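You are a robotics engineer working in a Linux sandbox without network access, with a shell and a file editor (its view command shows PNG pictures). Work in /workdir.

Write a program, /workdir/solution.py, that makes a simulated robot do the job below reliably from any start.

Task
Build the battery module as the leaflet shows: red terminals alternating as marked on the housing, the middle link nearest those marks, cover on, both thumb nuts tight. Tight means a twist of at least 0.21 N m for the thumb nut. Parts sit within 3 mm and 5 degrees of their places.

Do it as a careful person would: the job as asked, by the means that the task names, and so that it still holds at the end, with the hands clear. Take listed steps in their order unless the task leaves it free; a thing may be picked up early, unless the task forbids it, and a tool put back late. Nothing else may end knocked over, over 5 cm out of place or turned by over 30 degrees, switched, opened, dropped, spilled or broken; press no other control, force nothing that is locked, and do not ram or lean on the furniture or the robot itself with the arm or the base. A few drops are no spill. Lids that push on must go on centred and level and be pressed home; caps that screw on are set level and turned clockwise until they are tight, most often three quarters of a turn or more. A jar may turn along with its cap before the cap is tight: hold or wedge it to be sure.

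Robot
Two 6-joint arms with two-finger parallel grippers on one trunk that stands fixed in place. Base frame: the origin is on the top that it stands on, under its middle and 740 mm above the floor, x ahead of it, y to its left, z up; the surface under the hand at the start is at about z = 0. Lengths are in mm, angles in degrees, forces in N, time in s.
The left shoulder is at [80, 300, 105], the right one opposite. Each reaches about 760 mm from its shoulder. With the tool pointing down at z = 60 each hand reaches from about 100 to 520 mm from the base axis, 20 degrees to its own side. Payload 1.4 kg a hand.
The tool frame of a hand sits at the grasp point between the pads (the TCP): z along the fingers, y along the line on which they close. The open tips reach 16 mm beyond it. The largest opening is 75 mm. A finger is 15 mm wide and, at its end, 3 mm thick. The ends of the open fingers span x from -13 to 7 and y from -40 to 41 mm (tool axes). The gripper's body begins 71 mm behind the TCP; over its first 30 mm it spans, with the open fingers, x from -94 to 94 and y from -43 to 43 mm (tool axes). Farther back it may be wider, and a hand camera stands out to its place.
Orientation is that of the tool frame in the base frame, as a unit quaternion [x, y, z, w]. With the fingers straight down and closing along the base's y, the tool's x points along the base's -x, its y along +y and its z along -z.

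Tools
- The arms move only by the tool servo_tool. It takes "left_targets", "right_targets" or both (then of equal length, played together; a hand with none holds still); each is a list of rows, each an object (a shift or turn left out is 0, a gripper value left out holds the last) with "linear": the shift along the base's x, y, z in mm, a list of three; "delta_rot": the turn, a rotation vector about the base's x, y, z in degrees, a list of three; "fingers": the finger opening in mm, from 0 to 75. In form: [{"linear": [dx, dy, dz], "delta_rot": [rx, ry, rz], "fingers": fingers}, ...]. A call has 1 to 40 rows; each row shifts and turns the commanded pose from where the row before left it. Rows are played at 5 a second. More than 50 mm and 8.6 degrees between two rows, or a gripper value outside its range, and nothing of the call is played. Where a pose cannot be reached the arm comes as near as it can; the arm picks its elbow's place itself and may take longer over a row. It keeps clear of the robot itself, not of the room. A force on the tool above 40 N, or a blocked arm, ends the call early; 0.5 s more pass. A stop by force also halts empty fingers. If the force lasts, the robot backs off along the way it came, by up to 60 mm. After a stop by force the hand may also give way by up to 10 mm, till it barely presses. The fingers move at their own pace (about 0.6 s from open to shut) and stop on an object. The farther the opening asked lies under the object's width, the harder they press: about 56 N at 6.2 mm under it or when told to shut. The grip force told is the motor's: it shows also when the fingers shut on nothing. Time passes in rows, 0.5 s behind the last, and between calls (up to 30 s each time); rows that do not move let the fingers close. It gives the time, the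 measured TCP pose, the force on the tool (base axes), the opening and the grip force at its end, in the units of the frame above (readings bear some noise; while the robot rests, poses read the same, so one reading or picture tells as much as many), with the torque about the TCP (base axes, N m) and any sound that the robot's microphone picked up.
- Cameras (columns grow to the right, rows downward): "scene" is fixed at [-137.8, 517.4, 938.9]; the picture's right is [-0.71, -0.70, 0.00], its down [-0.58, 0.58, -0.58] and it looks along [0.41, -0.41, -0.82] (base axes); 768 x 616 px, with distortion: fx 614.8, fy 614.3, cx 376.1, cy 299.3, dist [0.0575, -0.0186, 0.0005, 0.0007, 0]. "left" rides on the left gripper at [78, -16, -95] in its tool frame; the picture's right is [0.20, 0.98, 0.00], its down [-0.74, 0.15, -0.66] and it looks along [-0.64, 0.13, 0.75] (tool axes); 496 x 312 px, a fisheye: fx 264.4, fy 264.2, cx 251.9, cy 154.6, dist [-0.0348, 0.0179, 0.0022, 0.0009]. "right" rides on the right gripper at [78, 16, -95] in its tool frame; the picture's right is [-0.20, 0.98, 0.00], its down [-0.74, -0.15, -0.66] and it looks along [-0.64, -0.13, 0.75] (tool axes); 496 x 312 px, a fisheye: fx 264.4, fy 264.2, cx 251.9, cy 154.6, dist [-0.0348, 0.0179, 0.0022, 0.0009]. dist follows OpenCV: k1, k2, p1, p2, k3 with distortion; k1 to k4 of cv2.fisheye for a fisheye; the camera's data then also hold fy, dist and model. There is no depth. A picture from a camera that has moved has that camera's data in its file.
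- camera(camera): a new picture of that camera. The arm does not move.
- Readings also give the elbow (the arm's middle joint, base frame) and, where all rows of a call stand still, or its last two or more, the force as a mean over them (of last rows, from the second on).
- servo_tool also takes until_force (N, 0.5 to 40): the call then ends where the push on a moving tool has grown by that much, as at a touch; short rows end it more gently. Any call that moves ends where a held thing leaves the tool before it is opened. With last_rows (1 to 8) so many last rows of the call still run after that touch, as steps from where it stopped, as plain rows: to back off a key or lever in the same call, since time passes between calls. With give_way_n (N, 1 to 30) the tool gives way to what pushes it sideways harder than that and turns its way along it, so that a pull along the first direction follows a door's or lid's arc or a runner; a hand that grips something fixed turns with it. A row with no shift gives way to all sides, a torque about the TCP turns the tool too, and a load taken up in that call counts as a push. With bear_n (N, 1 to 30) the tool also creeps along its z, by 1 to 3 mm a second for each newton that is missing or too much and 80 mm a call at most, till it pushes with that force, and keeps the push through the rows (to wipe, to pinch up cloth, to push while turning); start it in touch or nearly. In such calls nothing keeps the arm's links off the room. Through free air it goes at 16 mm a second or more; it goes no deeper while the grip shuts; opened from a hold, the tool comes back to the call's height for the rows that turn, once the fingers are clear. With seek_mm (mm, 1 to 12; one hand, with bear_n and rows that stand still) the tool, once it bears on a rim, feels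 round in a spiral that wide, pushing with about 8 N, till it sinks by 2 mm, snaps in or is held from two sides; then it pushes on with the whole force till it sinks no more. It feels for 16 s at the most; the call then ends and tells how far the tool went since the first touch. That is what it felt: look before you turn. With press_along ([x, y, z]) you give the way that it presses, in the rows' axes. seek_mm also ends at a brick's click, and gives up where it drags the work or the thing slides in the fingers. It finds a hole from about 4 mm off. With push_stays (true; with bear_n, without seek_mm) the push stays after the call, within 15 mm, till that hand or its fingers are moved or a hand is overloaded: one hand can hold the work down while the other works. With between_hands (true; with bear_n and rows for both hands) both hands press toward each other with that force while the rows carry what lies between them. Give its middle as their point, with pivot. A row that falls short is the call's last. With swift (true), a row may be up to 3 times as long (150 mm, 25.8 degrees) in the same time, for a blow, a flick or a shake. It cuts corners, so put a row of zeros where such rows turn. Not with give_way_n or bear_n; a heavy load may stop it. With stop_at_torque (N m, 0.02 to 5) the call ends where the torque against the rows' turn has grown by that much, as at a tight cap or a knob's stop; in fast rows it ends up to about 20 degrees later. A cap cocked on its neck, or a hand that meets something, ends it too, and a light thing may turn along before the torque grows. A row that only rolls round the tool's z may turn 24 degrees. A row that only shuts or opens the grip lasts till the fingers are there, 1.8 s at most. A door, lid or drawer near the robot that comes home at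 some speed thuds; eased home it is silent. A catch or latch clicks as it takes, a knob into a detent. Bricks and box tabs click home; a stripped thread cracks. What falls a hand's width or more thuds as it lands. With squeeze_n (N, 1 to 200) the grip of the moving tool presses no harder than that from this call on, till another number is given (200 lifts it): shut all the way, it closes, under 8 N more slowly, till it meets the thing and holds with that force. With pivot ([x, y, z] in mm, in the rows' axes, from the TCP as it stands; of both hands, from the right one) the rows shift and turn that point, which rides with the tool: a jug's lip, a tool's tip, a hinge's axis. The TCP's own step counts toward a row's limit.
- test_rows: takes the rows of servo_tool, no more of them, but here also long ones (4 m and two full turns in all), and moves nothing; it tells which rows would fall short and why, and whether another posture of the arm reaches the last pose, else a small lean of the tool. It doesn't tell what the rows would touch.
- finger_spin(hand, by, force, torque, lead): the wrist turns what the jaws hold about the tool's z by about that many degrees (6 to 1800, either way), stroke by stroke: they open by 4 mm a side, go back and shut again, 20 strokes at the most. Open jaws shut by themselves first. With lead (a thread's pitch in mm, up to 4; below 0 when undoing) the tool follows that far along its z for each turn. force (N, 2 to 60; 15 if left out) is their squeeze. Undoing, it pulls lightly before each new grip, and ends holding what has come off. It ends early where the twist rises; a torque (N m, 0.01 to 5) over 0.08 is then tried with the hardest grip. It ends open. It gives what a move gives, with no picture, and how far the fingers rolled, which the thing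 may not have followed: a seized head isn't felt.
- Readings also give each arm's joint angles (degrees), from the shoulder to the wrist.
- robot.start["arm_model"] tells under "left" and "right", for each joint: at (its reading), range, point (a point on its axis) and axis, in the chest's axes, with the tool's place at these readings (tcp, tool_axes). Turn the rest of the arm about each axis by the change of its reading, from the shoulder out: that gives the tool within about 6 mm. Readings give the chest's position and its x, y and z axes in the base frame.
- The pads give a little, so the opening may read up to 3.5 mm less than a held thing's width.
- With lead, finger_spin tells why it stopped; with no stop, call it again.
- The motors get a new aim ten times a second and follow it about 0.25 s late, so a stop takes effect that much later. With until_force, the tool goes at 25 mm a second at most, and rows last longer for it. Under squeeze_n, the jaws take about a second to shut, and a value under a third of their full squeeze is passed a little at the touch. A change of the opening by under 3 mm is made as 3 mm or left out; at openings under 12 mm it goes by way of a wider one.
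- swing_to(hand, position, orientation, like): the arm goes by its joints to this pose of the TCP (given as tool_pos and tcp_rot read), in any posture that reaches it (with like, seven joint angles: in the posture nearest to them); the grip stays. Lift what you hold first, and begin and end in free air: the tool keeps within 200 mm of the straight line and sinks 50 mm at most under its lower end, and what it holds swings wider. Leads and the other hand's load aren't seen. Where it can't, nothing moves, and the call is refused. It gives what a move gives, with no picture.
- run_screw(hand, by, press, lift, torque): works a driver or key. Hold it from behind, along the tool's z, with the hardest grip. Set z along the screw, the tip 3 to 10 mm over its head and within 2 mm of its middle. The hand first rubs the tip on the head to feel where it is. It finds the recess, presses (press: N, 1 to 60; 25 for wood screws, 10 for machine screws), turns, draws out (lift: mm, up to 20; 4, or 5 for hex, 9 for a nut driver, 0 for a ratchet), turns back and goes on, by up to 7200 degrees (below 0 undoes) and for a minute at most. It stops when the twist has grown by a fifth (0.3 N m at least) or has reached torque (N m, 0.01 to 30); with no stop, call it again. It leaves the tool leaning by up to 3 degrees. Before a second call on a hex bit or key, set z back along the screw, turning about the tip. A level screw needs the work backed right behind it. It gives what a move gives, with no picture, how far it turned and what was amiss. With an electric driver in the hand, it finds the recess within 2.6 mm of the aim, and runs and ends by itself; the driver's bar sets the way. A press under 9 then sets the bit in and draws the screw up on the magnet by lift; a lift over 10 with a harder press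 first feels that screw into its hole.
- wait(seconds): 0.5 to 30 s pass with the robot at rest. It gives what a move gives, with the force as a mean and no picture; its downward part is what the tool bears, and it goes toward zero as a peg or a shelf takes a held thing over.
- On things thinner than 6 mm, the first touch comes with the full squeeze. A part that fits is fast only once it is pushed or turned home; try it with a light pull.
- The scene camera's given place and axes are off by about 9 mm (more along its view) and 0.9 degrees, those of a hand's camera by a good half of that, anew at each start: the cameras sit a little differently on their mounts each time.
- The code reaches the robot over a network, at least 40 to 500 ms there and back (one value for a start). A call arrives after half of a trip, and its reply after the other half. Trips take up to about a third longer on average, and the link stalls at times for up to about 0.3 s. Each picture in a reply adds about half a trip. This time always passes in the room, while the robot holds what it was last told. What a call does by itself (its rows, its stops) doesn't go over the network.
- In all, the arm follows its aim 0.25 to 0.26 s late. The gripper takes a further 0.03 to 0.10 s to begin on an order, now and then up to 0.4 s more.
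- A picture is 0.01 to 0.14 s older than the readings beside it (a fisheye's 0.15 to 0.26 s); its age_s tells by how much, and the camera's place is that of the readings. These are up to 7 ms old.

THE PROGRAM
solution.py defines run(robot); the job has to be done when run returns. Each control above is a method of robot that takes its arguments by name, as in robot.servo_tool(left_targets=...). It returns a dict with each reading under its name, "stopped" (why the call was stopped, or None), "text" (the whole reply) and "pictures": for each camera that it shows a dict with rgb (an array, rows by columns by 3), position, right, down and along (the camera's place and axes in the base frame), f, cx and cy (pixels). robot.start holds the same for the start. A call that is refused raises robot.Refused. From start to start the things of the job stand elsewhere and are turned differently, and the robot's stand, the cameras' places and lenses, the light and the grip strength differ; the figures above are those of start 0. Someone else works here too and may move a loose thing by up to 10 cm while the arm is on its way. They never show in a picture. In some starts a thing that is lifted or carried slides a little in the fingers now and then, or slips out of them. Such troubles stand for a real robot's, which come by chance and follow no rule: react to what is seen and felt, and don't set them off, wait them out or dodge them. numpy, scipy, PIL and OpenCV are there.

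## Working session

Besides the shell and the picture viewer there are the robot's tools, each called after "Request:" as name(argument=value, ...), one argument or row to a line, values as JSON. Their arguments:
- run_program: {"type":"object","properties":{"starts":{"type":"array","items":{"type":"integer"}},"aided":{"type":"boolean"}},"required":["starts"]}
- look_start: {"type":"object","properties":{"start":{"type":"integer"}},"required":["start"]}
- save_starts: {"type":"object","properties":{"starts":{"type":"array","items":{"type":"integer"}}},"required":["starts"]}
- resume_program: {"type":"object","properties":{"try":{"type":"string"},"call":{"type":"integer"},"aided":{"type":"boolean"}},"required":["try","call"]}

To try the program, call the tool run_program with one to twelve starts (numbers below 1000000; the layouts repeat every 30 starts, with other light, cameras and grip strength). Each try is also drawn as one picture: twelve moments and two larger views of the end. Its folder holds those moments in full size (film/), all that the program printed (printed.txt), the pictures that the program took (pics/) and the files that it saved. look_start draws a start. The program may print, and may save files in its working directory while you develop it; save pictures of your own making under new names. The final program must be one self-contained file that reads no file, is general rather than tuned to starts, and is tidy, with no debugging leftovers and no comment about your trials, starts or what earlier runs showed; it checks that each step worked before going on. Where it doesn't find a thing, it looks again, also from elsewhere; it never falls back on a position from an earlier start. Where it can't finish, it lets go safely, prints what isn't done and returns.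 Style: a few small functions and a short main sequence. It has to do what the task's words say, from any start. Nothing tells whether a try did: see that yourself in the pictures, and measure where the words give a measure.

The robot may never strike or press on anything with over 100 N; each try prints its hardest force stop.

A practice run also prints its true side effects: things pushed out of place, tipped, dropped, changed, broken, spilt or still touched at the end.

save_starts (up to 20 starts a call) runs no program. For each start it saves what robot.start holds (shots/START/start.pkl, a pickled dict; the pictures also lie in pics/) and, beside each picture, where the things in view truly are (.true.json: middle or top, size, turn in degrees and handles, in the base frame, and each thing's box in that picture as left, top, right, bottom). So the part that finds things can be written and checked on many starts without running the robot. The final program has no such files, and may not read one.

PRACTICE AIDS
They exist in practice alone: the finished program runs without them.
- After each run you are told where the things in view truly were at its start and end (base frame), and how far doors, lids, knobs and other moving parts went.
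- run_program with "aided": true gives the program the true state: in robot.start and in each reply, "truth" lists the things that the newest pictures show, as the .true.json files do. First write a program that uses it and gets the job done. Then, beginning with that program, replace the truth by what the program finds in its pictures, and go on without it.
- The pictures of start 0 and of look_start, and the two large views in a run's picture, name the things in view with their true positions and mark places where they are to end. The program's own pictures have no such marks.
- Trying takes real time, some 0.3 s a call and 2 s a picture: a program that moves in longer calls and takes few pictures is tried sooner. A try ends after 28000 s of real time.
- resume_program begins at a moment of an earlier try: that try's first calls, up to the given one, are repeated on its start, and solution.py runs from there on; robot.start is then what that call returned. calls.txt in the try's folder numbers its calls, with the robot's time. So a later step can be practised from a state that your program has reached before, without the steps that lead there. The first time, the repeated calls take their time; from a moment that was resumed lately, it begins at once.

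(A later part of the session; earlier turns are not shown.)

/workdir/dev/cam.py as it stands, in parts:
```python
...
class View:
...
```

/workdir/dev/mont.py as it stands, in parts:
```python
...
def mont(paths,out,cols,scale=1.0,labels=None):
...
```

```bash
cd /workdir; cat dev/vis.py; cat dev/geo.py; cat dev/explib.py; cat dev/lay.py
```

```text
import numpy as np,cv2
from cam import *
from scipy.ndimage import map_coordinates
NAMES='table steel black amber red blue tan orange copper brass yellow other'.split()
TABLE,STEEL,BLACK,AMBER,RED,BLUE,TAN,ORANGE,COPPER,BRASS,YELLOW,OTHER=range(12)
# hue, hue half-width, sat lo, sat hi, val lo, val hi
COLOURS={TABLE:(145,35,.15,.6,.15,2),STEEL:(0,999,-1,.2,.25,2),BLACK:(0,999,-1,2,-1,.27),AMBER:(38,10,.62,2,.35,2),RED:(0,13,.5,2,.2,2),
 BLUE:(215,22,.5,2,.12,2),TAN:(43,14,.25,.6,.3,2),ORANGE:(20,11,.62,2,.3,2),COPPER:(22,16,.4,2,.15,2),BRASS:(48,22,.42,2,.12,2),YELLOW:(52,10,.55,2,.35,2)}
def classes(rgb):
    im=rgb.astype(np.float32)/255
    sm=cv2.GaussianBlur(im,(0,0),0.8)
    r,g,b=sm[::4,::4].reshape(-1,3).T
    m=(g>1.18*r)&(g>1.02*b)&(g>0.12)
    gain=np.array([.34,.49,.39])/np.median(np.c_[r,g,b][m],0) if m.sum()>100 else np.ones(3)
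    gain=gain.astype(np.float32)
    h,s,v=cv2.split(cv2.cvtColor(sm*gain,cv2.COLOR_RGB2HSV))
    ramp=lambda x:np.clip(x+.5,0,1)
    out=np.full((12,)+h.shape,.5,np.float32)
    for k,(h0,dh,s0,s1,v0,v1) in COLOURS.items():
        out[k]=ramp((dh-abs((h-h0+180)%360-180))/8)*ramp((s-s0)/.12)*ramp((s1-s)/.12)*ramp((v-v0)/.1)*ramp((v1-v)/.1)
    return im*gain,out
def loft(a,b,mat):
    return np.array(a,float),np.array(b,float),mat
def prism(xy,z0,z1,mat):
    xy=np.array(xy,float);return loft(np.c_[xy,np.full(len(xy),z0)],np.c_[xy,np.full(len(xy),z1)],mat)
def box(x,y,sx,sy,z0,z1,mat):
    return prism([(x+i*sx/2,y+j*sy/2) for i,j in((-1,-1),(1,-1),(1,1),(-1,1))],z0,z1,mat)
def rod(x,y,r,z0,z1,mat,n=12,a0=0):
    a=np.arange(n)*2*np.pi/n+a0;return prism(np.c_[x+r*np.cos(a),y+r*np.sin(a)],z0,z1,mat)
class Model:
    def __init__(s,solids):
        s.solids=solids;E=[];N=[];D=[];first=[];M=[]
        for a,b,mat in solids:
            a2,b2=np.roll(a,-1,0),np.roll(b,-1,0);n=len(a)
            nrm=np.vstack([np.cross(b2-a,b-a2),np.cross(a,a2).sum(0),np.cross(b,b2).sum(0)])
            mid=np.vstack([(a+a2+b+b2)/4,a.mean(0),b.mean(0)])
            nrm*=(np.sign(((mid-mid[-2:].mean(0))*nrm).sum(1))/np.linalg.norm(nrm,axis=1))[:,None]
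            first.append(sum(map(len,N)));N.append(nrm);D.append((nrm*mid).sum(1));sd=nrm[:n]
            E+=[np.stack(x,1) for x in((a,a2,sd,np.tile(nrm[n],(n,1))),(b,b2,sd,np.tile(nrm[n+1],(n,1))),(a,b,sd,np.roll(sd,1,0)))]
            M+=[mat]*3*n
        s.edges=np.vstack(E);s.edge_mat=np.array(M);s.N=np.vstack(N);s.D=np.concatenate(D);s.first=first
        s.mat=np.array([m for _,_,m in solids])
    def cast(s,T,rays):
        """T: model in camera frame"""
        o=-T[:3,:3].T@T[:3,3];den=((rays@T[:3,:3])@s.N.T).astype(np.float32);den[den==0]=1e-9
        t=(s.D-s.N@o).astype(np.float32)/den
        t0=np.maximum.reduceat(np.where(den<0,t,np.float32(0)),s.first,1);t1=np.minimum.reduceat(np.where(den>0,t,np.float32(1e5)),s.first,1)
        t0[t0>=t1]=np.inf;k=t0.argmin(1)
        return t0[np.arange(len(k)),k],s.mat[k]
def cast(scene,rays):
    d=np.full(len(rays),np.inf);m=np.full(len(rays),OTHER)
    for mod,T in scene:
        d2,m2=mod.cast(T,rays);m=np.where(d2<d,m2,m);d=np.minimum(d,d2)
    return d,m
def unit(v): return v/(np.linalg.norm(v,axis=-1,keepdims=True)+1e-12)
def outline(view,mod,T,scene,step=5,off=1.6):
    A,B,n1,n2=mod.edges.transpose(1,0,2);o=-T[:3,:3].T@T[:3,3]
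    sil=np.flatnonzero(((n1*(A-o)).sum(1)<0)!=((n2*(A-o)).sum(1)<0))
    ln=np.linalg.norm(view.px(app(T,A[sil]))-view.px(app(T,B[sil])),axis=1)
    n=np.clip(np.round(ln/step),ln>1.2,60).astype(int);e=np.repeat(sil,n)
    t=(np.arange(n.sum())-np.repeat(np.cumsum(n)-n,n)+.5)/np.repeat(n,n)
    P=app(T,A[e]+(B-A)[e]*t[:,None]);out=unit(np.cross(P,(B-A)[e]@T[:3,:3].T))
    out*=np.sign((out*((n1+n2)[e]@T[:3,:3].T)).sum(1))[:,None]
    uv=view.px(P);h,w=view.rgb.shape[:2]
    k=(uv>3).all(1)&(uv<(w-4,h-4)).all(1)&(P[:,2]>15);e,t,P,out,uv=e[k],t[k],P[k],out[k],uv[k]
    tang=unit(view.px(P+.05*unit((B-A)[e])@T[:3,:3].T)-uv);nrm=np.c_[-tang[:,1],tang[:,0]]
    nrm*=np.sign((nrm*(view.px(P+.05*out)-uv)).sum(1))[:,None]
    dist=np.linalg.norm(P,axis=1);mat=mod.edge_mat[e];n=len(P);a=out*off/view.f[0]
    d,m=cast(scene,np.vstack([unit(P),unit(unit(P)+a),unit(unit(P)-a)]))
    k=(d[:n]>dist-.7)&(m[n:2*n]!=mat)&(m[2*n:]==mat)&(d[n:2*n]>dist-12)
    return dict(e=e[k],t=t[k],P=app(inv(T),P[k]),uv=uv[k],n=nrm[k],mat=mat[k],outer=m[n:2*n][k])
def sample(img,xy):
    return cv2.remap(img,xy[...,0].astype(np.float32),xy[...,1].astype(np.float32),cv2.INTER_LINEAR,borderMode=cv2.BORDER_REPLICATE)
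def search(view,o,R):
    """edge offsets along the normals"""
    s=np.arange(-R-3,R+3.1,.5);n=o['n'];xy=o['uv'][:,None]+s[None,:,None]*n[:,None];tg=np.c_[-n[:,1],n[:,0]][:,None]
    prof=sum(sample(view.im,xy+k*tg) for k in(-1,0,1))/3
    g=np.linalg.norm(prof[:,2:]-prof[:,:-2],axis=2);g=np.pad(g,((0,0),(1,1)))
    own=np.zeros_like(g)
    for m in np.unique(o['mat']):
        k=o['mat']==m;own[k]=sample(view.cls[m],xy[k])
    c=slice(6,-6);fit=own[:,2:-10]*(1-own[:,10:-2])
    gc,gl,gr=g[:,c],g[:,5:-7],g[:,7:-5]
    sc=np.where((gc>=gl)&(gc>=gr),np.minimum(gc/.05,1)**2*gc**.5*(fit+.03),0)*np.exp(-.5*(s[c]/R)**2)
    j=sc.argmax(1);i=np.arange(len(j))
    d=s[c][j]+.25*(gl-gr)[i,j]/np.minimum((gl+gr-2*gc)[i,j],-1e-6)
    w=np.minimum(gc[i,j]/.06,1)*np.minimum(fit[i,j]*2+.1,1)*(sc[i,j]>0)
    return np.where(w>0,d,0),w
def expm(x): return frame(x[:3],Rot.from_rotvec(x[3:],degrees=True).as_matrix())
def logm(T): return np.r_[T[:3,3],Rot.from_matrix(T[:3,:3]).as_rotvec(degrees=True)]
def track(view,mod,T,others=(),radii=(10,6,4,2.5,2),sig=(20,20,20,8,8,8)):
    T0=T;W=np.diag(1/np.array(sig,float)**2)
    for R in radii:
        o=outline(view,mod,T,[(mod,T)]+list(others))
        if len(o['e'])<5: return T,0,o
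        d,w=search(view,o,R);goal=(o['uv']*o['n']).sum(1)+d
        res=lambda T:(view.px(app(T,o['P']))*o['n']).sum(1)-goal
        J=np.stack([(res(T@expm(x))-res(T))/.01 for x in np.eye(6)*.01],1);r0=res(T);x=np.zeros(6);x0=logm(inv(T0)@T)
        for c in (R/2,R/3,R/4,R/5,R/5):
            r=r0+J@x;ww=w/(1+(r/c)**2)**2*.3
            x=-np.linalg.solve(J.T@(J*ww[:,None])+W,J.T@(ww*r0)+W@x0)
        T=T@expm(x)
    o['r']=r0+J@x;o['w']=w;o['goal']=goal
    return T,np.mean(w*(abs(o['r'])<1)),o
def coarse(view,mod,T,others=(),R=44,rolls=(-6,-3,0,3,6)):
    o=outline(view,mod,T,[(mod,T)]+list(others),step=8);best=(-1e9,)
    c=o['uv'].mean(0);S=np.stack(np.meshgrid(*[np.arange(-R,R+1,2.)]*2),-1).reshape(-1,2)
    bl={m:cv2.GaussianBlur(view.cls[m],(0,0),1.5) for m in np.unique(o['mat'])}
    axis=view.ray(c)[0]
    for a in rolls:
        Rr=Rot.from_rotvec(axis*a,degrees=True).as_matrix()
        uv=view.px(app(T,o['P'])@Rr.T);sc=0
        for m in bl:
            k=o['mat']==m;xy=uv[k][None]+S[:,None]
            sc=sc+(sample(bl[m],xy-2.5*o['n'][k])-sample(bl[m],xy+2.5*o['n'][k])).sum(1)*(.3 if m==STEEL else 1)
        j=sc.argmax()
        if sc[j]>best[0]: best=(sc[j],Rr,S[j])
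    b=view.ray(c+best[2])[0]
    return frame(R=Rot.from_rotvec(np.cross(axis,b)).as_matrix()@best[1])@T
def prep(p):
    v=View(p);v.im,v.cls=classes(v.rgb);return v
def draw(view,os,k=3,gamma=.7):
    im=cv2.resize(((view.rgb[...,::-1]/255.)**gamma*255).astype(np.uint8),None,fx=k,fy=k,interpolation=cv2.INTER_CUBIC)
    for o in os:
        for i,(u,n) in enumerate(zip(o['uv'],o['n'])):
            t=np.array([-n[1],n[0]]);p=(u+.5)*k-.5
            ok='r' not in o or (abs(o['r'][i])<1 and o['w'][i]>.3)
            cv2.line(im,tuple(((p-t*k*.8)*16).astype(int)),tuple(((p+t*k*.8)*16).astype(int)),(0,255,0) if ok else (255,0,255),1,cv2.LINE_AA,4)
    return im[::-1,::-1].copy() if view.fish else im
from vis import *
HP=dict(fx=286,fy=128,fz=6,cx=100,cy=57,cl=30,cw=12,cz=16,ex=127,el=60,bz=14,tx=150,ty=64,tz=52,wall=2.5,pitch=38.5,slot=6,rib=2,rz=50,px=103,pr=8,pz=130,sr=3,sz=148,mw=26,m0=20,m1=42,pa=0)
def housing(p=HP):
    g=type('G',(),p);S=[box(0,0,g.fx,g.fy,0,g.fz,STEEL),box(0,0,240,100,g.fz,g.bz,STEEL)]
    for i in(-1,1):
        S+=[box(i*g.cx,j*g.cy,g.cl,g.cw,g.fz,g.cz,AMBER) for j in(-1,1)]+[box(i*g.ex,0,g.cw,g.el,g.fz,g.cz,AMBER)]
        S+=[box(0,i*(g.ty-g.wall)/2,g.tx,g.wall,g.bz,g.tz,BLACK),box(i*(g.tx-g.wall)/2,0,g.wall,g.ty,g.bz,g.tz,BLACK)]
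        S+=[box(k*g.pitch+i*(g.slot+g.rib)/2,0,g.rib,g.ty-2,g.bz,g.rz,BLACK) for k in(-1,0,1)]
        S+=[rod(i*g.px,0,g.pr,g.bz,g.pz,STEEL,6,g.pa),rod(i*g.px,0,g.sr,g.pz,g.sz,STEEL,8)]
    S+=[box(k*g.pitch,-g.ty/2,g.mw,.4,g.m0,g.m1,RED) for k in(-1.5,.5)]
    return Model(S)
HP.update(pz=128,sz=146,pa=0,bx=240,by=100,
 cx_=26,cy_=56,ch=98,clid=1,tl=21,tw=24,tc=17,tp=16,tr=4,th=108,
 ll=56,lw=17,lt=3,kl=18,kw=16,kz=17,hx=19,hr=5,
 nr=14,nh=16,nhr=3, st=4,sw=56,sh=94,
 vl=232,vw=58,vt=3,gl=60,gw=12,gz=25,vhx=103,vhr=4.5,yx=82,yl=16,yw=16,
 ox=124,oy=74,oz=4,wx=100,wy=62,wz=34)
def cell(p=HP):
    g=type('G',(),p)
    return Model([box(0,0,g.cx_,g.cy_,0,g.ch,BLUE),box(0,0,g.cx_-1,g.cy_-1,g.ch,g.ch+.3,STEEL),box(0,-g.tc,g.tw,g.tl,g.ch,g.ch+g.clid,RED),box(0,g.tc,g.tw,g.tl,g.ch,g.ch+g.clid,BLACK)]+[rod(0,j*g.tp,g.tr,g.ch,g.th,STEEL,8) for j in(-1,1)])
def link(p=HP):
    g=type('G',(),p)
    return Model([box(0,0,g.ll,g.lw,0,g.lt,COPPER),box(0,0,g.kl,g.kw,g.lt,g.kz,ORANGE)]+[rod(j*g.hx,0,g.hr,g.lt-.1,g.lt+.1,TABLE) for j in(-1,1)])
def nut(p=HP):
    g=type('G',(),p)
    return Model([rod(0,0,g.nr,0,g.nh,BRASS,20),rod(0,0,g.nhr,g.nh,g.nh+.1,BLACK,8)])
def sep(p=HP):
    g=type('G',(),p)
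    return Model([box(0,0,g.st,g.sw,0,g.sh,TAN)])
def cover(p=HP):
    g=type('G',(),p)
    return Model([box(0,0,g.vl,g.vw,0,g.vt,OTHER),box(0,0,g.gl,g.gw,g.vt,g.gz,BLACK)]+[rod(j*g.vhx,0,g.vhr,g.vt-.1,g.vt+.1,TABLE) for j in(-1,1)]+
      [prism([(j*g.yx-g.yl/2,-g.yw/2),(j*g.yx+g.yl/2,-g.yw/2),(j*g.yx,g.yw/2)],g.vt,g.vt+.1,YELLOW) for j in(-1,1)])
def holder(p=HP):
    g=type('G',(),p)
    return Model([box(0,0,g.ox,g.oy,0,g.oz,STEEL),box(0,0,g.wx,g.wy,g.oz,g.wz,STEEL)])
MAKE={'small cell':cell,'cell link':link,'thumb nut':nut,'cell separator':sep,'module cover':cover,'slotted holder':holder,'module housing':housing}
def tpose(t): return frame(t['centre'][:2]+[0 if 'hous' in t['name'] else t['foot_top_z'][0]],turn(2,t['yaw']))
import os,json
if os.path.exists('/workdir/dev/dims.json'): HP.update(json.load(open('/workdir/dev/dims.json')))
import pickle
LOG=[]
class Ex:
    def __init__(s,robot):
        s.r=robot; s.last=robot.start
        s.cmd={h:readpose(s.last,h) for h in SIDE}
        LOG.append(('start',None,None,robot.start))
    def play(s,h,Ts,fingers=None,settle=1,quiet=False,**kw):
        rows=[]
        for T in Ts:
            A=s.cmd[h]
            row={'linear':list(T[:3,3]-A[:3,3]),'delta_rot':list(Rot.from_matrix(T[:3,:3]@A[:3,:3].T).as_rotvec(degrees=True))}
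            if fingers is not None: row['fingers']=fingers
            rows.append(row); s.cmd[h]=T
        rows+=[{}]*settle
        for i in range(0,len(rows),40):
            r=s.r.servo_tool(**{h+'_targets':rows[i:i+40]},**kw)
        s.last=r; LOG.append(('go',h,s.cmd[h],r))
        M=readpose(r,h);T=s.cmd[h]
        if not quiet: print(h,T[:3,3].round(1),'err',(M[:3,3]-T[:3,3]).round(1),'dq',(fromread(h,r[h+'_joint angles'])-ik(h,T)).round(1),'F',r[h+'_contact_force'],r['stopped'],[k for k in r if 'reach' in k],r['clock'])
        return r
    def goq(s,h,q1,**kw):
        q0=ik(h,s.cmd[h]); n=1
        while True:
            Ts=[fk(h,q0+(q1-q0)*k/n) for k in range(n+1)]
            if all(np.linalg.norm(a[:3,3]-b[:3,3])<35 and Rot.from_matrix(a[:3,:3]@b[:3,:3].T).magnitude()<np.radians(8) for a,b in zip(Ts,Ts[1:])): break
            n+=1
        return s.play(h,Ts[1:],**kw)
    def go(s,h,p,hd=0,tilt=0,**kw):
        q=ik(h,pose(p,hd,tilt))
        if margin(q)<1: print('unreachable',h,p,hd,tilt); return None
        if not s.ok(h,q): return None
        return s.goq(h,q,**kw)
    def ok(s,h,q):
        A=s.cmd[h];q0=ik(h,A);rows=[]
        for k in range(1,9):
            T=fk(h,q0+(q-q0)*k/8)
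            rows.append({'linear':list(T[:3,3]-A[:3,3]),'delta_rot':list(Rot.from_matrix(T[:3,:3]@A[:3,:3].T).as_rotvec(degrees=True))});A=T
        t=s.r.test_rows(**{h+'_targets':rows})['text']
        if 'fall short' in t: print('skip',t[:150]); return False
        return True
    def pic(s,c,tag='pic'):
        r=s.r.camera(camera=c); LOG.append((tag,c,s.last,r)); return r
    def see(s,h,p,hd,tilt,tag):
        if s.go(h,p,hd,tilt): s.pic(h,tag)
    def save(s):
        pickle.dump(LOG,open('log.pkl','wb'))
import json,pickle,numpy as np,cv2
def things(i):
    T={}
    for c in ['scene','left','right']:
        for t in json.load(open(f'/workdir/shots/{i}/pics/000_{c}.true.json'))['things']:
            T[(t['name'],tuple(t['centre']))]=t
    return list(T.values())
if __name__=='__main__':
    from mont import mont
    ims=[]
    col={'small cell':(255,0,0),'cell separator':(0,150,150),'cell link':(0,120,255),'module cover':(150,150,150),'thumb nut':(0,200,200),'slotted holder':(90,90,90),'module housing':(0,0,0),'leaflet':(0,200,0)}
    for i in range(30):
        im=np.full((300,470,3),255,np.uint8)
        P=lambda x,y:(int(250-y/3),int(270-x/3))
        for y in (300,-300):
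            cv2.circle(im,P(60,y),15,(0,0,255),1)
            cv2.circle(im,P(60,y),int(480/3),(200,200,255),1)
        cv2.circle(im,P(0,0),15,(0,0,255),1)
        for t in things(i):
            x,y,_=t['centre'];a=np.radians(t['yaw']);sx,sy,_=t['size']
            pts=[P(x+np.cos(a)*u*sx/2-np.sin(a)*v*sy/2,y+np.sin(a)*u*sx/2+np.cos(a)*v*sy/2) for u,v in [(1,1),(1,-1),(-1,-1),(-1,1)]]
            cv2.polylines(im,[np.array(pts)],True,col[t['name']],2)
        ims.append(im)
    mont(ims[:16],'l0.png',4,1,list(range(16)));mont(ims[16:],'l1.png',4,1,list(range(16,30)))
    for i in list(range(30))+[30,31]:
        print(i,[(t['name'][-7:],t['centre'][:2],t['yaw']) for t in things(i) if t['name'] in('module housing','slotted holder','leaflet','module cover')])
    print({(t['name'],tuple(t['size'])) for i in range(40) for t in things(i)})
```

```bash
cd /workdir/dev; cat dims2.json; echo; cat t5.py; cat t6.py; cat mont.py; cat ba.py; ls ../runs/006_start3 ../runs/006_start3/pics | head -100
```

```text
{"fx": 287.4443932859174, "fy": 127.3351757499005, "fz": 6, "cx": 99.98183451902707, "cy": 57.06354844834995, "cl": 28.730197040790777, "cw": 11.939889537658356, "cz": 17.025737207903585, "ex": 127.61536078161825, "el": 58.783888050738405, "bz": 15.089648395973743, "tx": 148.98213779774795, "ty": 64.83184473529603, "tz": 55.09678364551916, "wall": 3.4722781955297832, "pitch": 38.28769201804393, "slot": 5.145609955323317, "rib": 2.9416601599682175, "rz": 52.23382384535277, "px": 102.43283407658386, "pr": 7.248175607891983, "pz": 132.31270499839536, "sr": 3, "sz": 146.6182316180462, "mw": 28.06447697911488, "m0": 22.838225975913122, "m1": 44.65700743745642, "pa": 0, "bx": 240, "by": 100, "cx_": 25.402318885142492, "cy_": 54.809558283206876, "ch": 95.65424875238364, "clid":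 1.865798023714979, "tl": 20.313223423378464, "tw": 21.2983904432295, "tc": 16.023590932232317, "tp": 15.727968395289423, "tr": 3.1805525746301044, "th": 108, "ll": 56.03754888585095, "lw": 16.986959550717863, "lt": 0.12314308740785691, "kl": 17.272267834007607, "kw": 16.546677764656437, "kz": 14.652274763416381, "hx": 19.057481119219595, "hr": 4.84025234960782, "nr": 14.291664234940972, "nh": 13.782563199533763, "nhr": 3.125606960225403, "st": 3.818154116705523, "sw": 53.694884175670005, "sh": 92.3198212271602, "vl": 232, "vw": 58, "vt": 3, "gl": 60, "gw": 12, "gz": 25, "vhx": 103, "vhr": 4.5, "yx": 82, "yl": 16, "yw": 16, "ox": 122.58224455010722, "oy": 69.4115141091493, "oz": 7.572251591219725, "wx": 98.67775202844545, "wy": 68.8070524009093, "wz": 31.657639587821162}
from ba import *
from scipy.optimize import least_squares
D=pickle.load(open('cal2.pkl','rb'))
MASS=[(1,(0,0,132),1.2),(2,(-50,0,125),1.0),(3,(0,0,40),.45),(4,(0,0,20),.4),(5,(0,0,70),.6)]
def grav(h,q):
    C=chain(h,q);t=np.zeros(6)
    for j in range(6):
        ax=C[j][:3,LINKS[j][1]]
        for k,c,m in MASS:
            if k>=j: t[j]+=np.cross(app(C[k],c)-C[j][:3,3],(0,0,-9.81e-3*m))@ax
    return t
for hand in SIDE:
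    d=[x for x in D if x[0]==hand and x[4]>.4]
    q=np.array([ik(hand,x[1]) for x in d]);G=np.array([grav(hand,a) for a in q]);lag=q-np.array([x[5] for x in d])
    MT=expm(np.mean([logm(inv(x[1])@x[2]) for x in d],0));B=frame((60,300*SIDE[hand],0))
    qc=np.array([ik(hand,x[2]@inv(MT)) for x in d])
    def pred(p,i,q=q):
        dq=p['off']+p['flex']*G[i]+p['gain']*(q[i]-q.mean(0))/57+p['back']*np.tanh(lag[i]/.3)+p['s2']*np.sin(np.radians(2*q[i]))+p['c2']*np.cos(np.radians(2*q[i]))
        return B@expm(p['base'])@inv(B)@fk(hand,q[i]+dq)@expm(p['tool'])@MT
    for ks in (['tool'],['tool','off'],['tool','base'],['tool','base','off'],['tool','off','flex'],['tool','base','off','flex'],['tool','base','off','gain'],['tool','base','off','back'],['tool','base','off','gain','back'],['tool','base','off','gain','s2','c2']):
        def P(x):
            p={k:np.zeros(6) for k in('tool','off','base','flex','gain','back','s2','c2')};p.update({k:x[6*i:6*i+6] for i,k in enumerate(ks)});return p
        H=frame((373,0,50))
        res=lambda x,q=q:np.array([logm(inv(H)@pred(P(x),i,q)@inv(d[i][3])@H) for i in range(len(d))])
        f=least_squares(lambda x:np.r_[(res(x)/[1,1,1,.3,.3,.3]).ravel(),x/5],np.zeros(6*len(ks)),loss='soft_l1')
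        print(hand,len(d),ks,res(f.x).std(0))
        if len(ks)==5 or ks==['tool','base','off']:
            for k in ks: print('    ',k,P(f.x)[k])
from ba import *
L=pickle.load(open('../runs/006_start3/log.pkl','rb'))
cal={'left':([4.31,-4.41,.51,-.17,-.39,1.98],[13.11,-2.51,-6.37,.13,-.87,-.13],[-.13,.41,.14,3.46,-1.72,-.7]),'right':([2.82,1.4,-1.28,.41,.19,-1.23],[-5.52,-.68,-5.82,-.08,-1.03,-.21],[-.2,1.3,-2.42,.32,-.85,-.15])}
s=L[0][3];MT={h:inv(readpose(s,h))@View(s['pictures'][h]).T for h in SIDE}
def true(h,r):
    t,b,o=map(np.array,cal[h]);B=frame((60,300*SIDE[h],0));return B@expm(b)@inv(B)@fk(h,ik(h,readpose(r,h))+o)@expm(t)
G=[(c,r) for tag,h,c,r in L if tag=='gripL'];ims=[]
for i,(P,z) in ((0,(frame(R=np.array([[1,0,0],[0,0,1],[0,-1,0.]])),40)),(1,(frame(R=np.array([[0,0,-1],[1,0,0],[0,-1,0.]])),10)),(3,(frame(R=np.array([[1,0,0],[0,0,1],[0,-1,0.]])),0))):
    c,r=G[i];v=View(r['pictures']['left']);v.rgb=(np.clip((v.rgb/255.)**.6*1.5,0,1)*255).astype(np.uint8)
    ims.append(rect(v,true('right',c)@P,(-130,110) if i!=1 else (-100,100),(-30,220),2.7,z,Tc=true('left',c)@MT['left']))
mont(ims,'a.png',3)
ims=[]
for h,i in (('left',0),('right',1)):
    r=[r for tag,hh,c,r in L if tag=='fing'][i];v=View(r['pictures'][h])
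    im=cv2.resize((np.clip((v.rgb[...,::-1]/255.)**.6*1.5,0,1)*255).astype(np.uint8),None,fx=2.6,fy=2.6,interpolation=cv2.INTER_CUBIC)
    for s in(-1,1):
        for x in range(-80,30,10):
            for z in range(-70,21,10):
                u=v.px(app(inv(MT[h]),[x,37.5*s,z]));cv2.circle(im,tuple((u*2.6+.8).astype(int)),3 if x==0 or z==0 else 1,(0,0,255) if s>0 else (0,255,0),-1)
    ims.append(im[::-1,::-1][:560,150:1120].copy())
mont(ims,'b.png',2)
import cv2,sys,numpy as np
def mont(paths,out,cols,scale=1.0,labels=None):
    ims=[]
    for i,p in enumerate(paths):
        im=cv2.imread(p) if isinstance(p,str) else p
        im=cv2.resize(im,None,fx=scale,fy=scale,interpolation=cv2.INTER_AREA if scale<1 else cv2.INTER_CUBIC)
        if labels: cv2.putText(im,str(labels[i]),(5,18),0,0.6,(0,255,255),2)
        ims.append(im)
    h=max(i.shape[0] for i in ims);w=max(i.shape[1] for i in ims)
    rows=(len(ims)+cols-1)//cols
    M=np.zeros((rows*h,cols*w,3),np.uint8)
    for k,im in enumerate(ims):
        r,c=divmod(k,cols);M[r*h:r*h+im.shape[0],c*w:c*w+im.shape[1]]=im
    cv2.imwrite(out,M)
from geo import *;from mont import *
import pickle,time,sys
np.set_printoptions(precision=2,suppress=True,linewidth=200)
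def ba(views,keys,iters,radii,objfree=False):
    # views: dict(v,T (world in cam),objs [(name,pose)])
    for it in range(iters):
        M={n:f(HP) for n,f in MAKE.items()};Md=[{n:f({**HP,k:HP[k]+.01}) for n,f in MAKE.items()} for k in keys]
        Hs=np.eye(len(keys))/3**2;gs=np.zeros(len(keys));R=radii[min(it,len(radii)-1)];back=[];tot=[]
        for V in views:
            v=V['v'];sc=[(M[n],V['T']@P) for n,P in V['objs']]+V.get('occ',[]);Jp=[];Jc=[];r=[];ww=[];V['os']=[]
            for n,P in V['objs']:
                o=outline(v,M[n],V['T']@P,sc,step=3)
                if len(o['e'])<3: continue
                d,w=search(v,o,R)
                pt=lambda m:m.edges[o['e'],0]*(1-o['t'][:,None])+m.edges[o['e'],1]*o['t'][:,None]
                f=lambda T,X:(v.px(app(T@P,X))*o['n']).sum(1)
                X=pt(M[n]);f0=f(V['T'],X)
                Jc.append(np.stack([(f(expm(x)@V['T'],X)-f0)/.01 for x in np.eye(6)*.01],1))
                Jp.append(np.stack([(f(V['T'],pt(m[n]))-f0)/.01 for m in Md],1));r.append(-d);ww.append(w/(1+(d/(R/2.5))**2)**2)
                o['r']=d;o['w']=w;V['os'].append(o)
            Jp,Jc,r,ww=map(np.concatenate,(Jp,Jc,r,ww));V['q']=np.mean(abs(r[ww>.1])<.7)
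            A=Jc.T@(Jc*ww[:,None])+np.eye(6)*.05;B=Jc.T@(Jp*ww[:,None]);a=Jc.T@(ww*r)
            Hs+=Jp.T@(Jp*ww[:,None])-B.T@np.linalg.solve(A,B);gs+=Jp.T@(ww*r)-B.T@np.linalg.solve(A,a);back.append((A,B,a))
        dp=-np.linalg.solve(Hs,gs)
        for k,d in zip(keys,dp): HP[k]=float(HP[k]+d)
        for V,(A,B,a) in zip(views,back): V['T']=expm(-np.linalg.solve(A,a+B@dp))@V['T']
    print(np.array([V['q'] for V in views]))
    print(' '.join(f'{k}={HP[k]:.2f}({s:.2f})' for k,s in zip(keys,np.sqrt(np.diag(np.linalg.inv(Hs))))))
if __name__=='__main__':
    from lay import things
    th=[t for t in things(3) if t['name'] in MAKE];views=[]
    for i,(p,T) in enumerate(pickle.load(open('hviews.pkl','rb'))):
        objs=[(t['name'],tpose(t)) for t in th if not(9<=i<=12 and t['centre'][:2]==[356,209])]
        views.append(dict(v=prep(p),T=T@inv(frame((373,0,0),turn(2,-90))),objs=objs))
    keys='fx fy cx cy cl cw cz ex el bz tx ty tz wall pitch slot rib rz px pr pz sz mw m0 m1 ch'.split()
    ba(views[:14],keys,14,[5,5,5,4,4,4,3,3,3,2.5,2])
    M=housing(HP);H=frame((373,0,0),turn(2,-90))
    for V in views[14:]:
        T=coarse(V['v'],M,V['T']@H);V['T']=track(V['v'],M,T,radii=(16,16,12,12,10,8,6,4,3,2.5,2))[0]@inv(H)
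    ba(views,keys,10,[4,4,3,3,3,2.5,2])
    json.dump(HP,open('dims.json','w'))
    mont([draw(V['v'],V['os'],1.9) for V in [views[i] for i in (0,1,14,16)]],'a.png',2)
    pickle.dump([(V['T'],V['v'].T) for V in views],open('hba.pkl','wb'))
../runs/006_start3:
calls.txt
film
film.png
log.pkl
pics
printed.txt
solution.py

../runs/006_start3/pics:
000_left.json
000_left.png
000_right.json
000_right.png
000_scene.json
000_scene.png
076_left.json
076_left.png
079_left.json
079_left.png
083_left.json
083_left.png
086_left.json
086_left.png
090_left.json
090_left.png
093_left.json
093_left.png
097_left.json
097_left.png
100_left.json
100_left.png
104_left.json
104_left.png
107_left.json
107_left.png
110_left.json
110_left.png
114_left.json
114_left.png
117_left.json
117_left.png
121_left.json
121_left.png
124_left.json
124_left.png
128_left.json
128_left.png
131_left.json
131_left.png
134_left.json
134_left.png
138_left.json
138_left.png
141_left.json
141_left.png
145_left.json
145_left.png
148_left.json
148_left.png
151_left.json
151_left.png
155_left.json
155_left.png
158_left.json
158_left.png
161_left.json
161_left.png
165_left.json
165_left.png
168_left.json
168_left.png
174_right.json
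174_right.png
177_right.json
177_right.png
180_right.json
180_right.png
183_right.json
183_right.png
187_right.json
187_right.png
190_right.json
190_right.png
193_right.json
193_right.png
196_right.json
196_right.png
200_right.json
200_right.png
203_right.json
203_right.png
206_right.json
206_right.png
210_right.json
210_right.png
213_right.json
213_right.png
216_right.json
216_right.png
```

View /workdir/dev/l0.png

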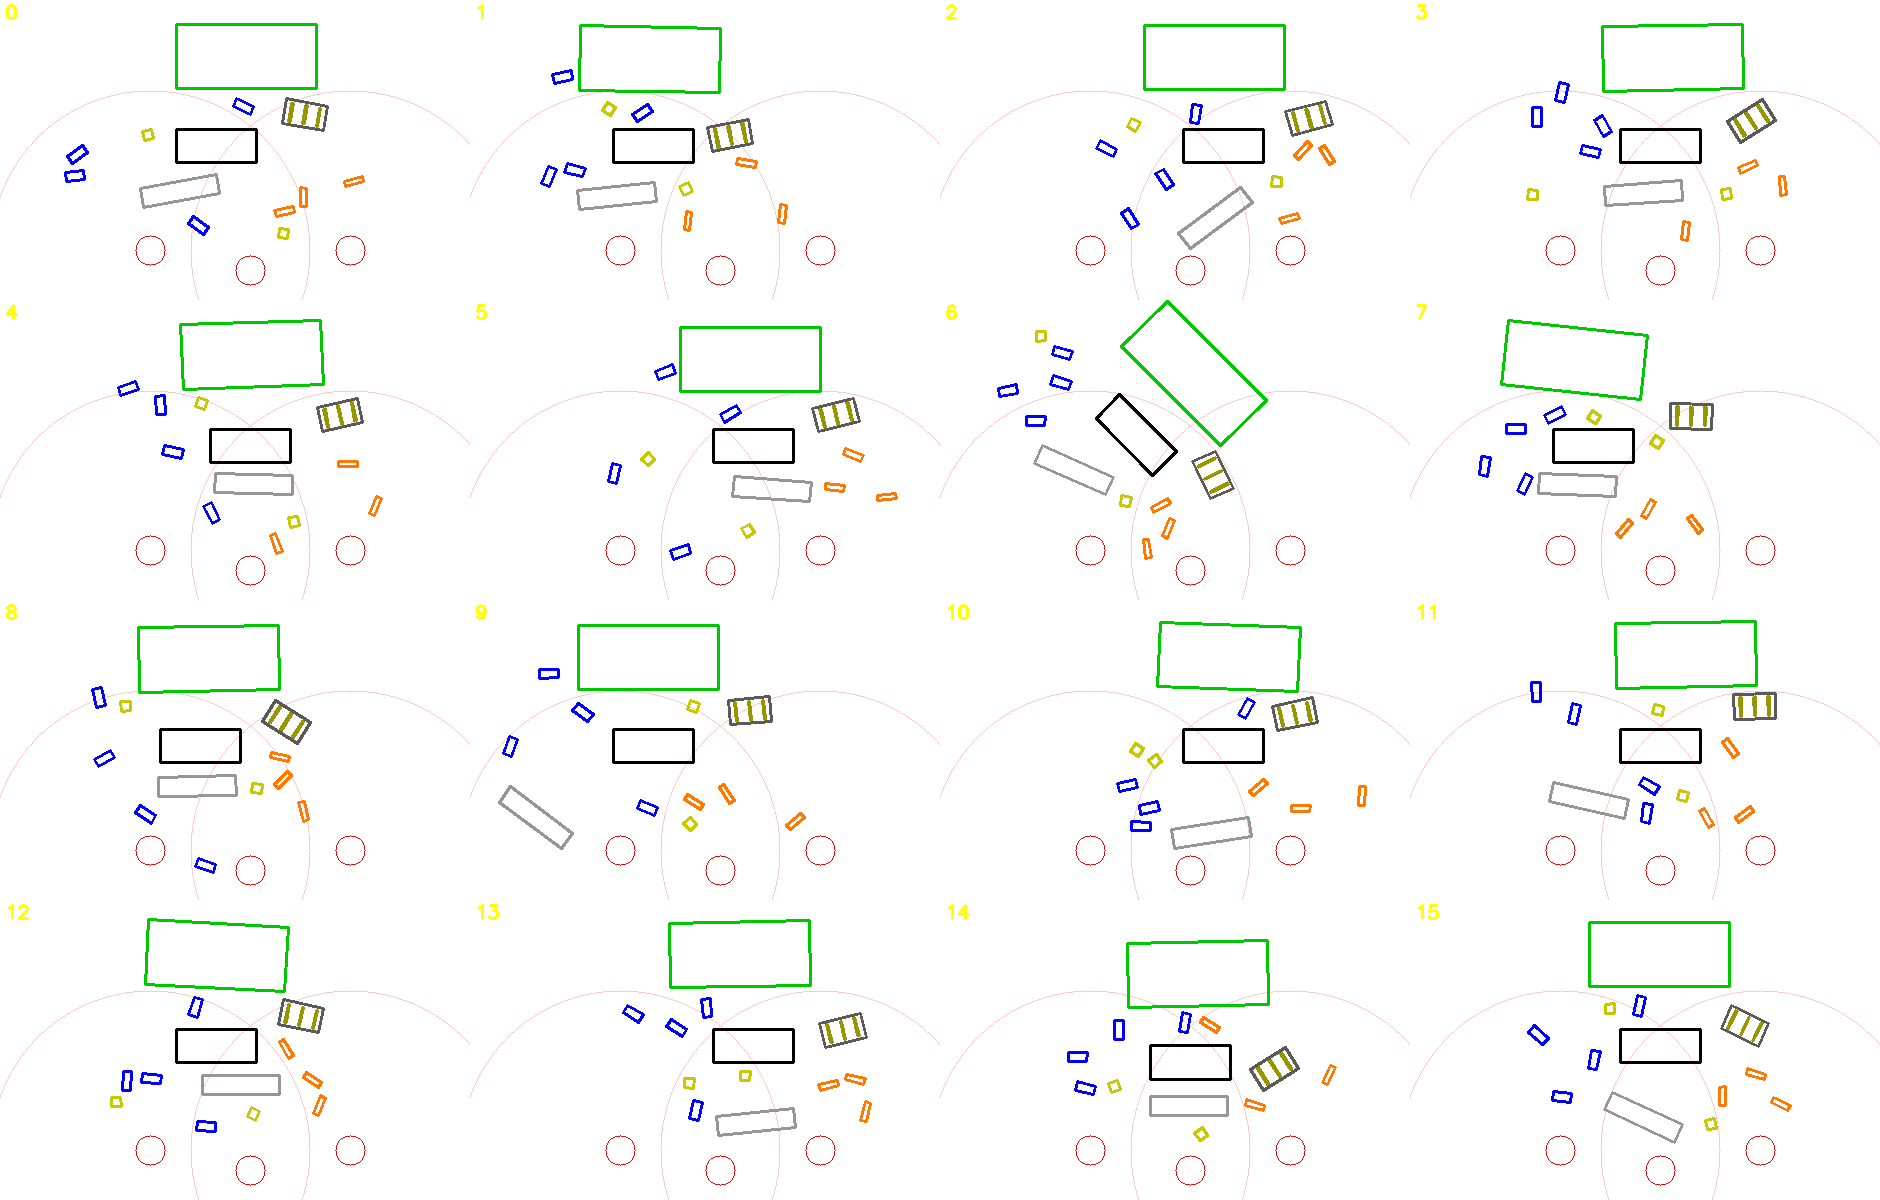

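View /workdir/dev/l1.png

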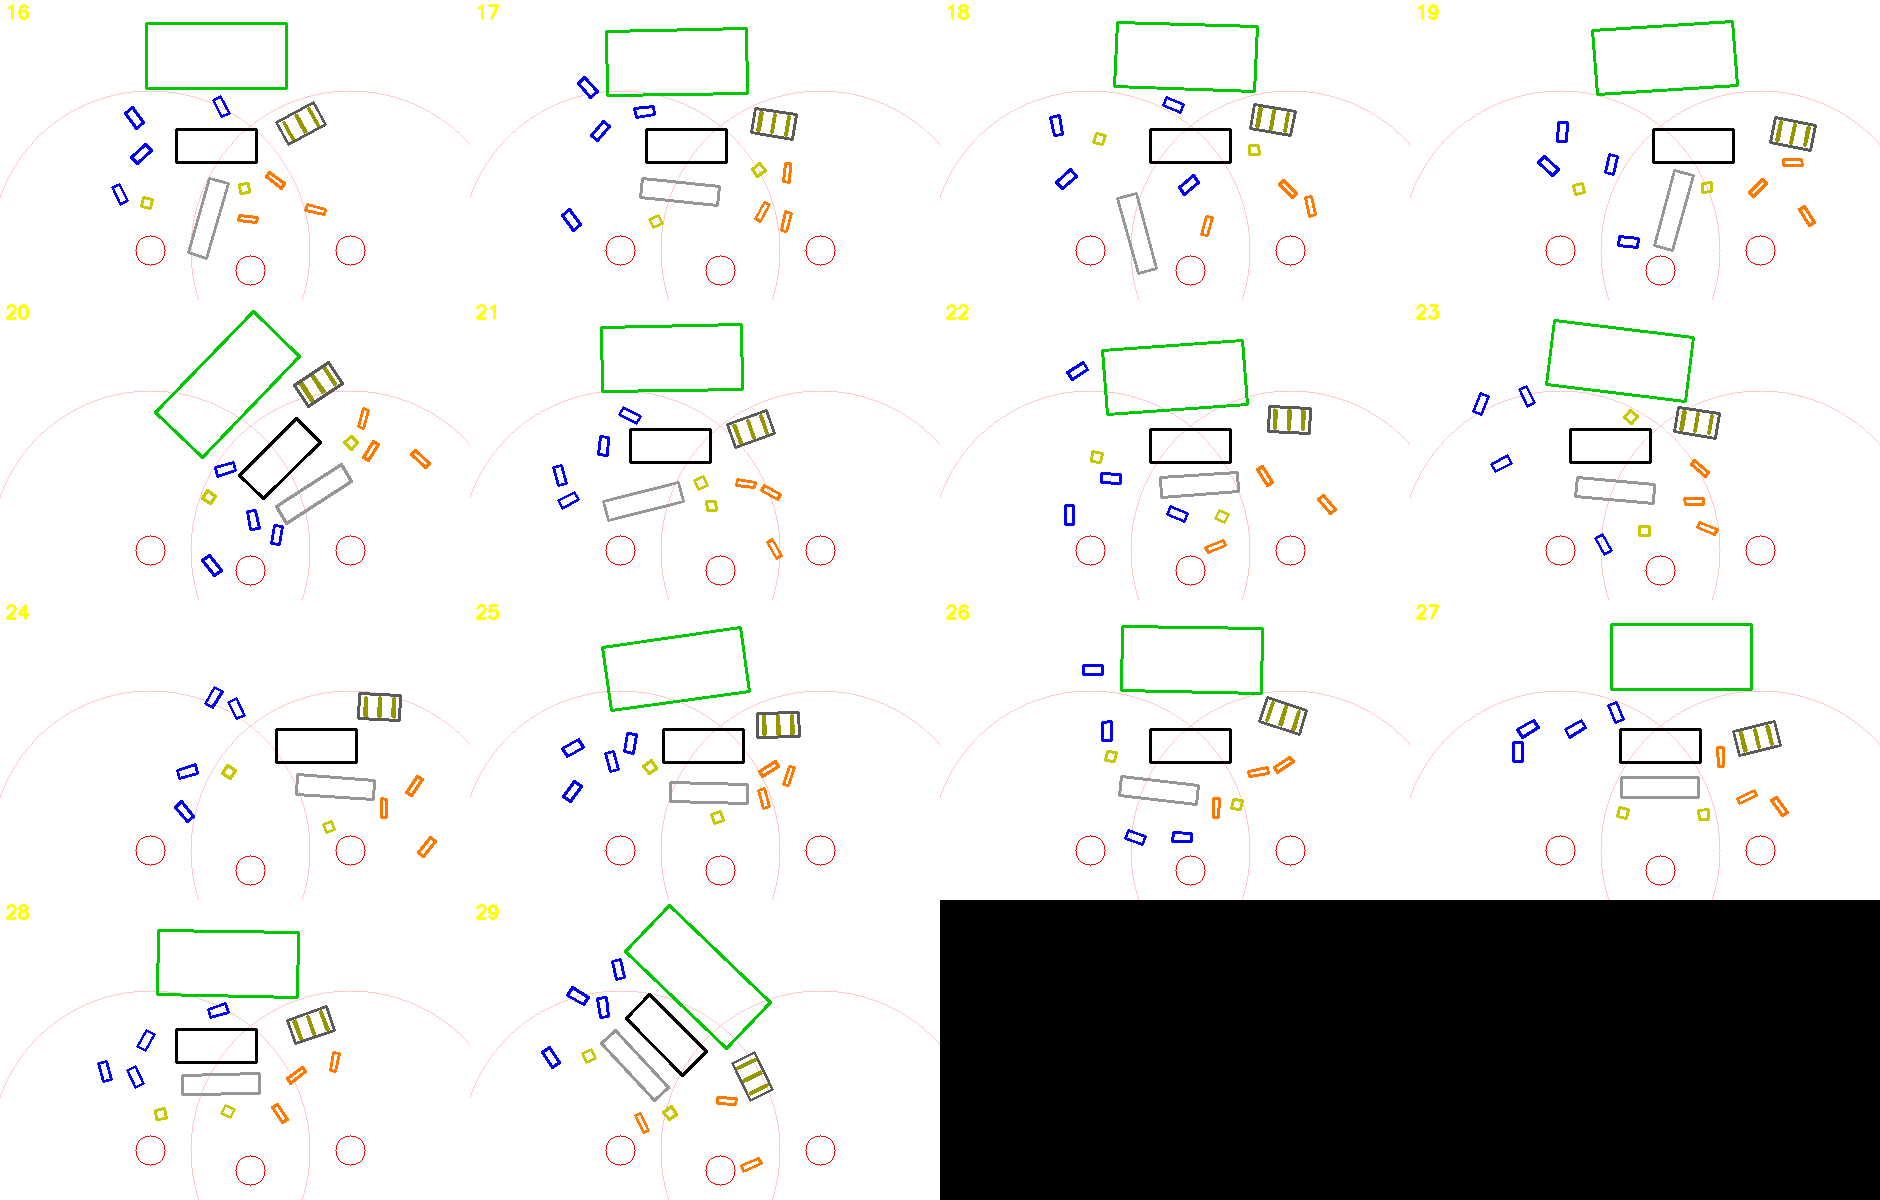

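View /workdir/start0/pics/000_scene.png

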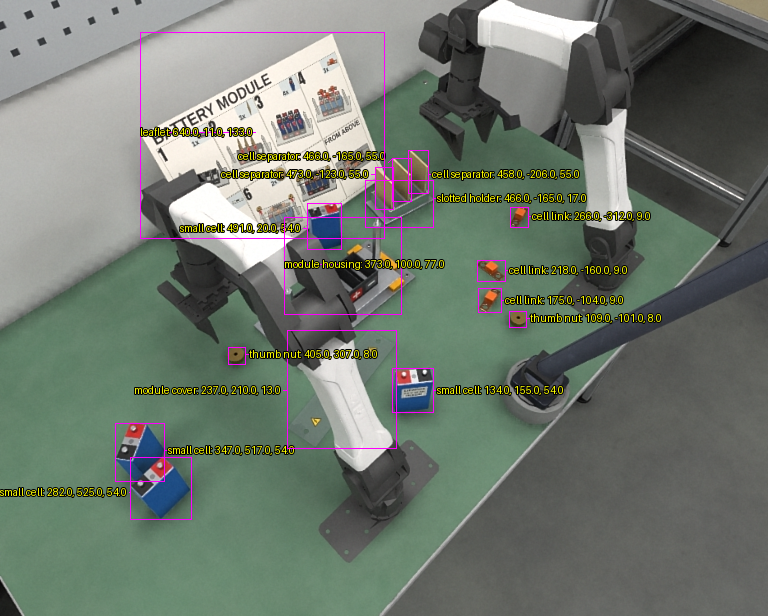

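```bash
cd /workdir/dev; cat > t7.py <<'E'
from ba import *
L=pickle.load(open('../runs/006_start3/log.pkl','rb'))
F=[(h,c,r) for tag,h,c,r in L if tag=='fing']
print([(h,c[h+'_grip_width']) for h,c,r in F])
ims=[]
for i in (0,4,8,12):
    h,c,r=F[i];v=View(r['pictures'][h])
    im=cv2.resize((np.clip((v.rgb[...,::-1]/255.)**.55*1.4,0,1)*255).astype(np.uint8),None,fx=2.6,fy=2.6,interpolation=cv2.INTER_CUBIC)
    ims.append(im[::-1,::-1][:560,150:1120].copy())
mont(ims,'b.png',2)
E
python3 t7.py
```

```text
[('left', 75.0), ('right', 75.0), ('left', 56.0), ('right', 56.0), ('left', 40.0), ('right', 40.0), ('left', 26.0), ('right', 26.0), ('left', 16.0), ('right', 16.0), ('left', 4.1), ('right', 4.1), ('left', 0.0), ('right', 0.0)]
```

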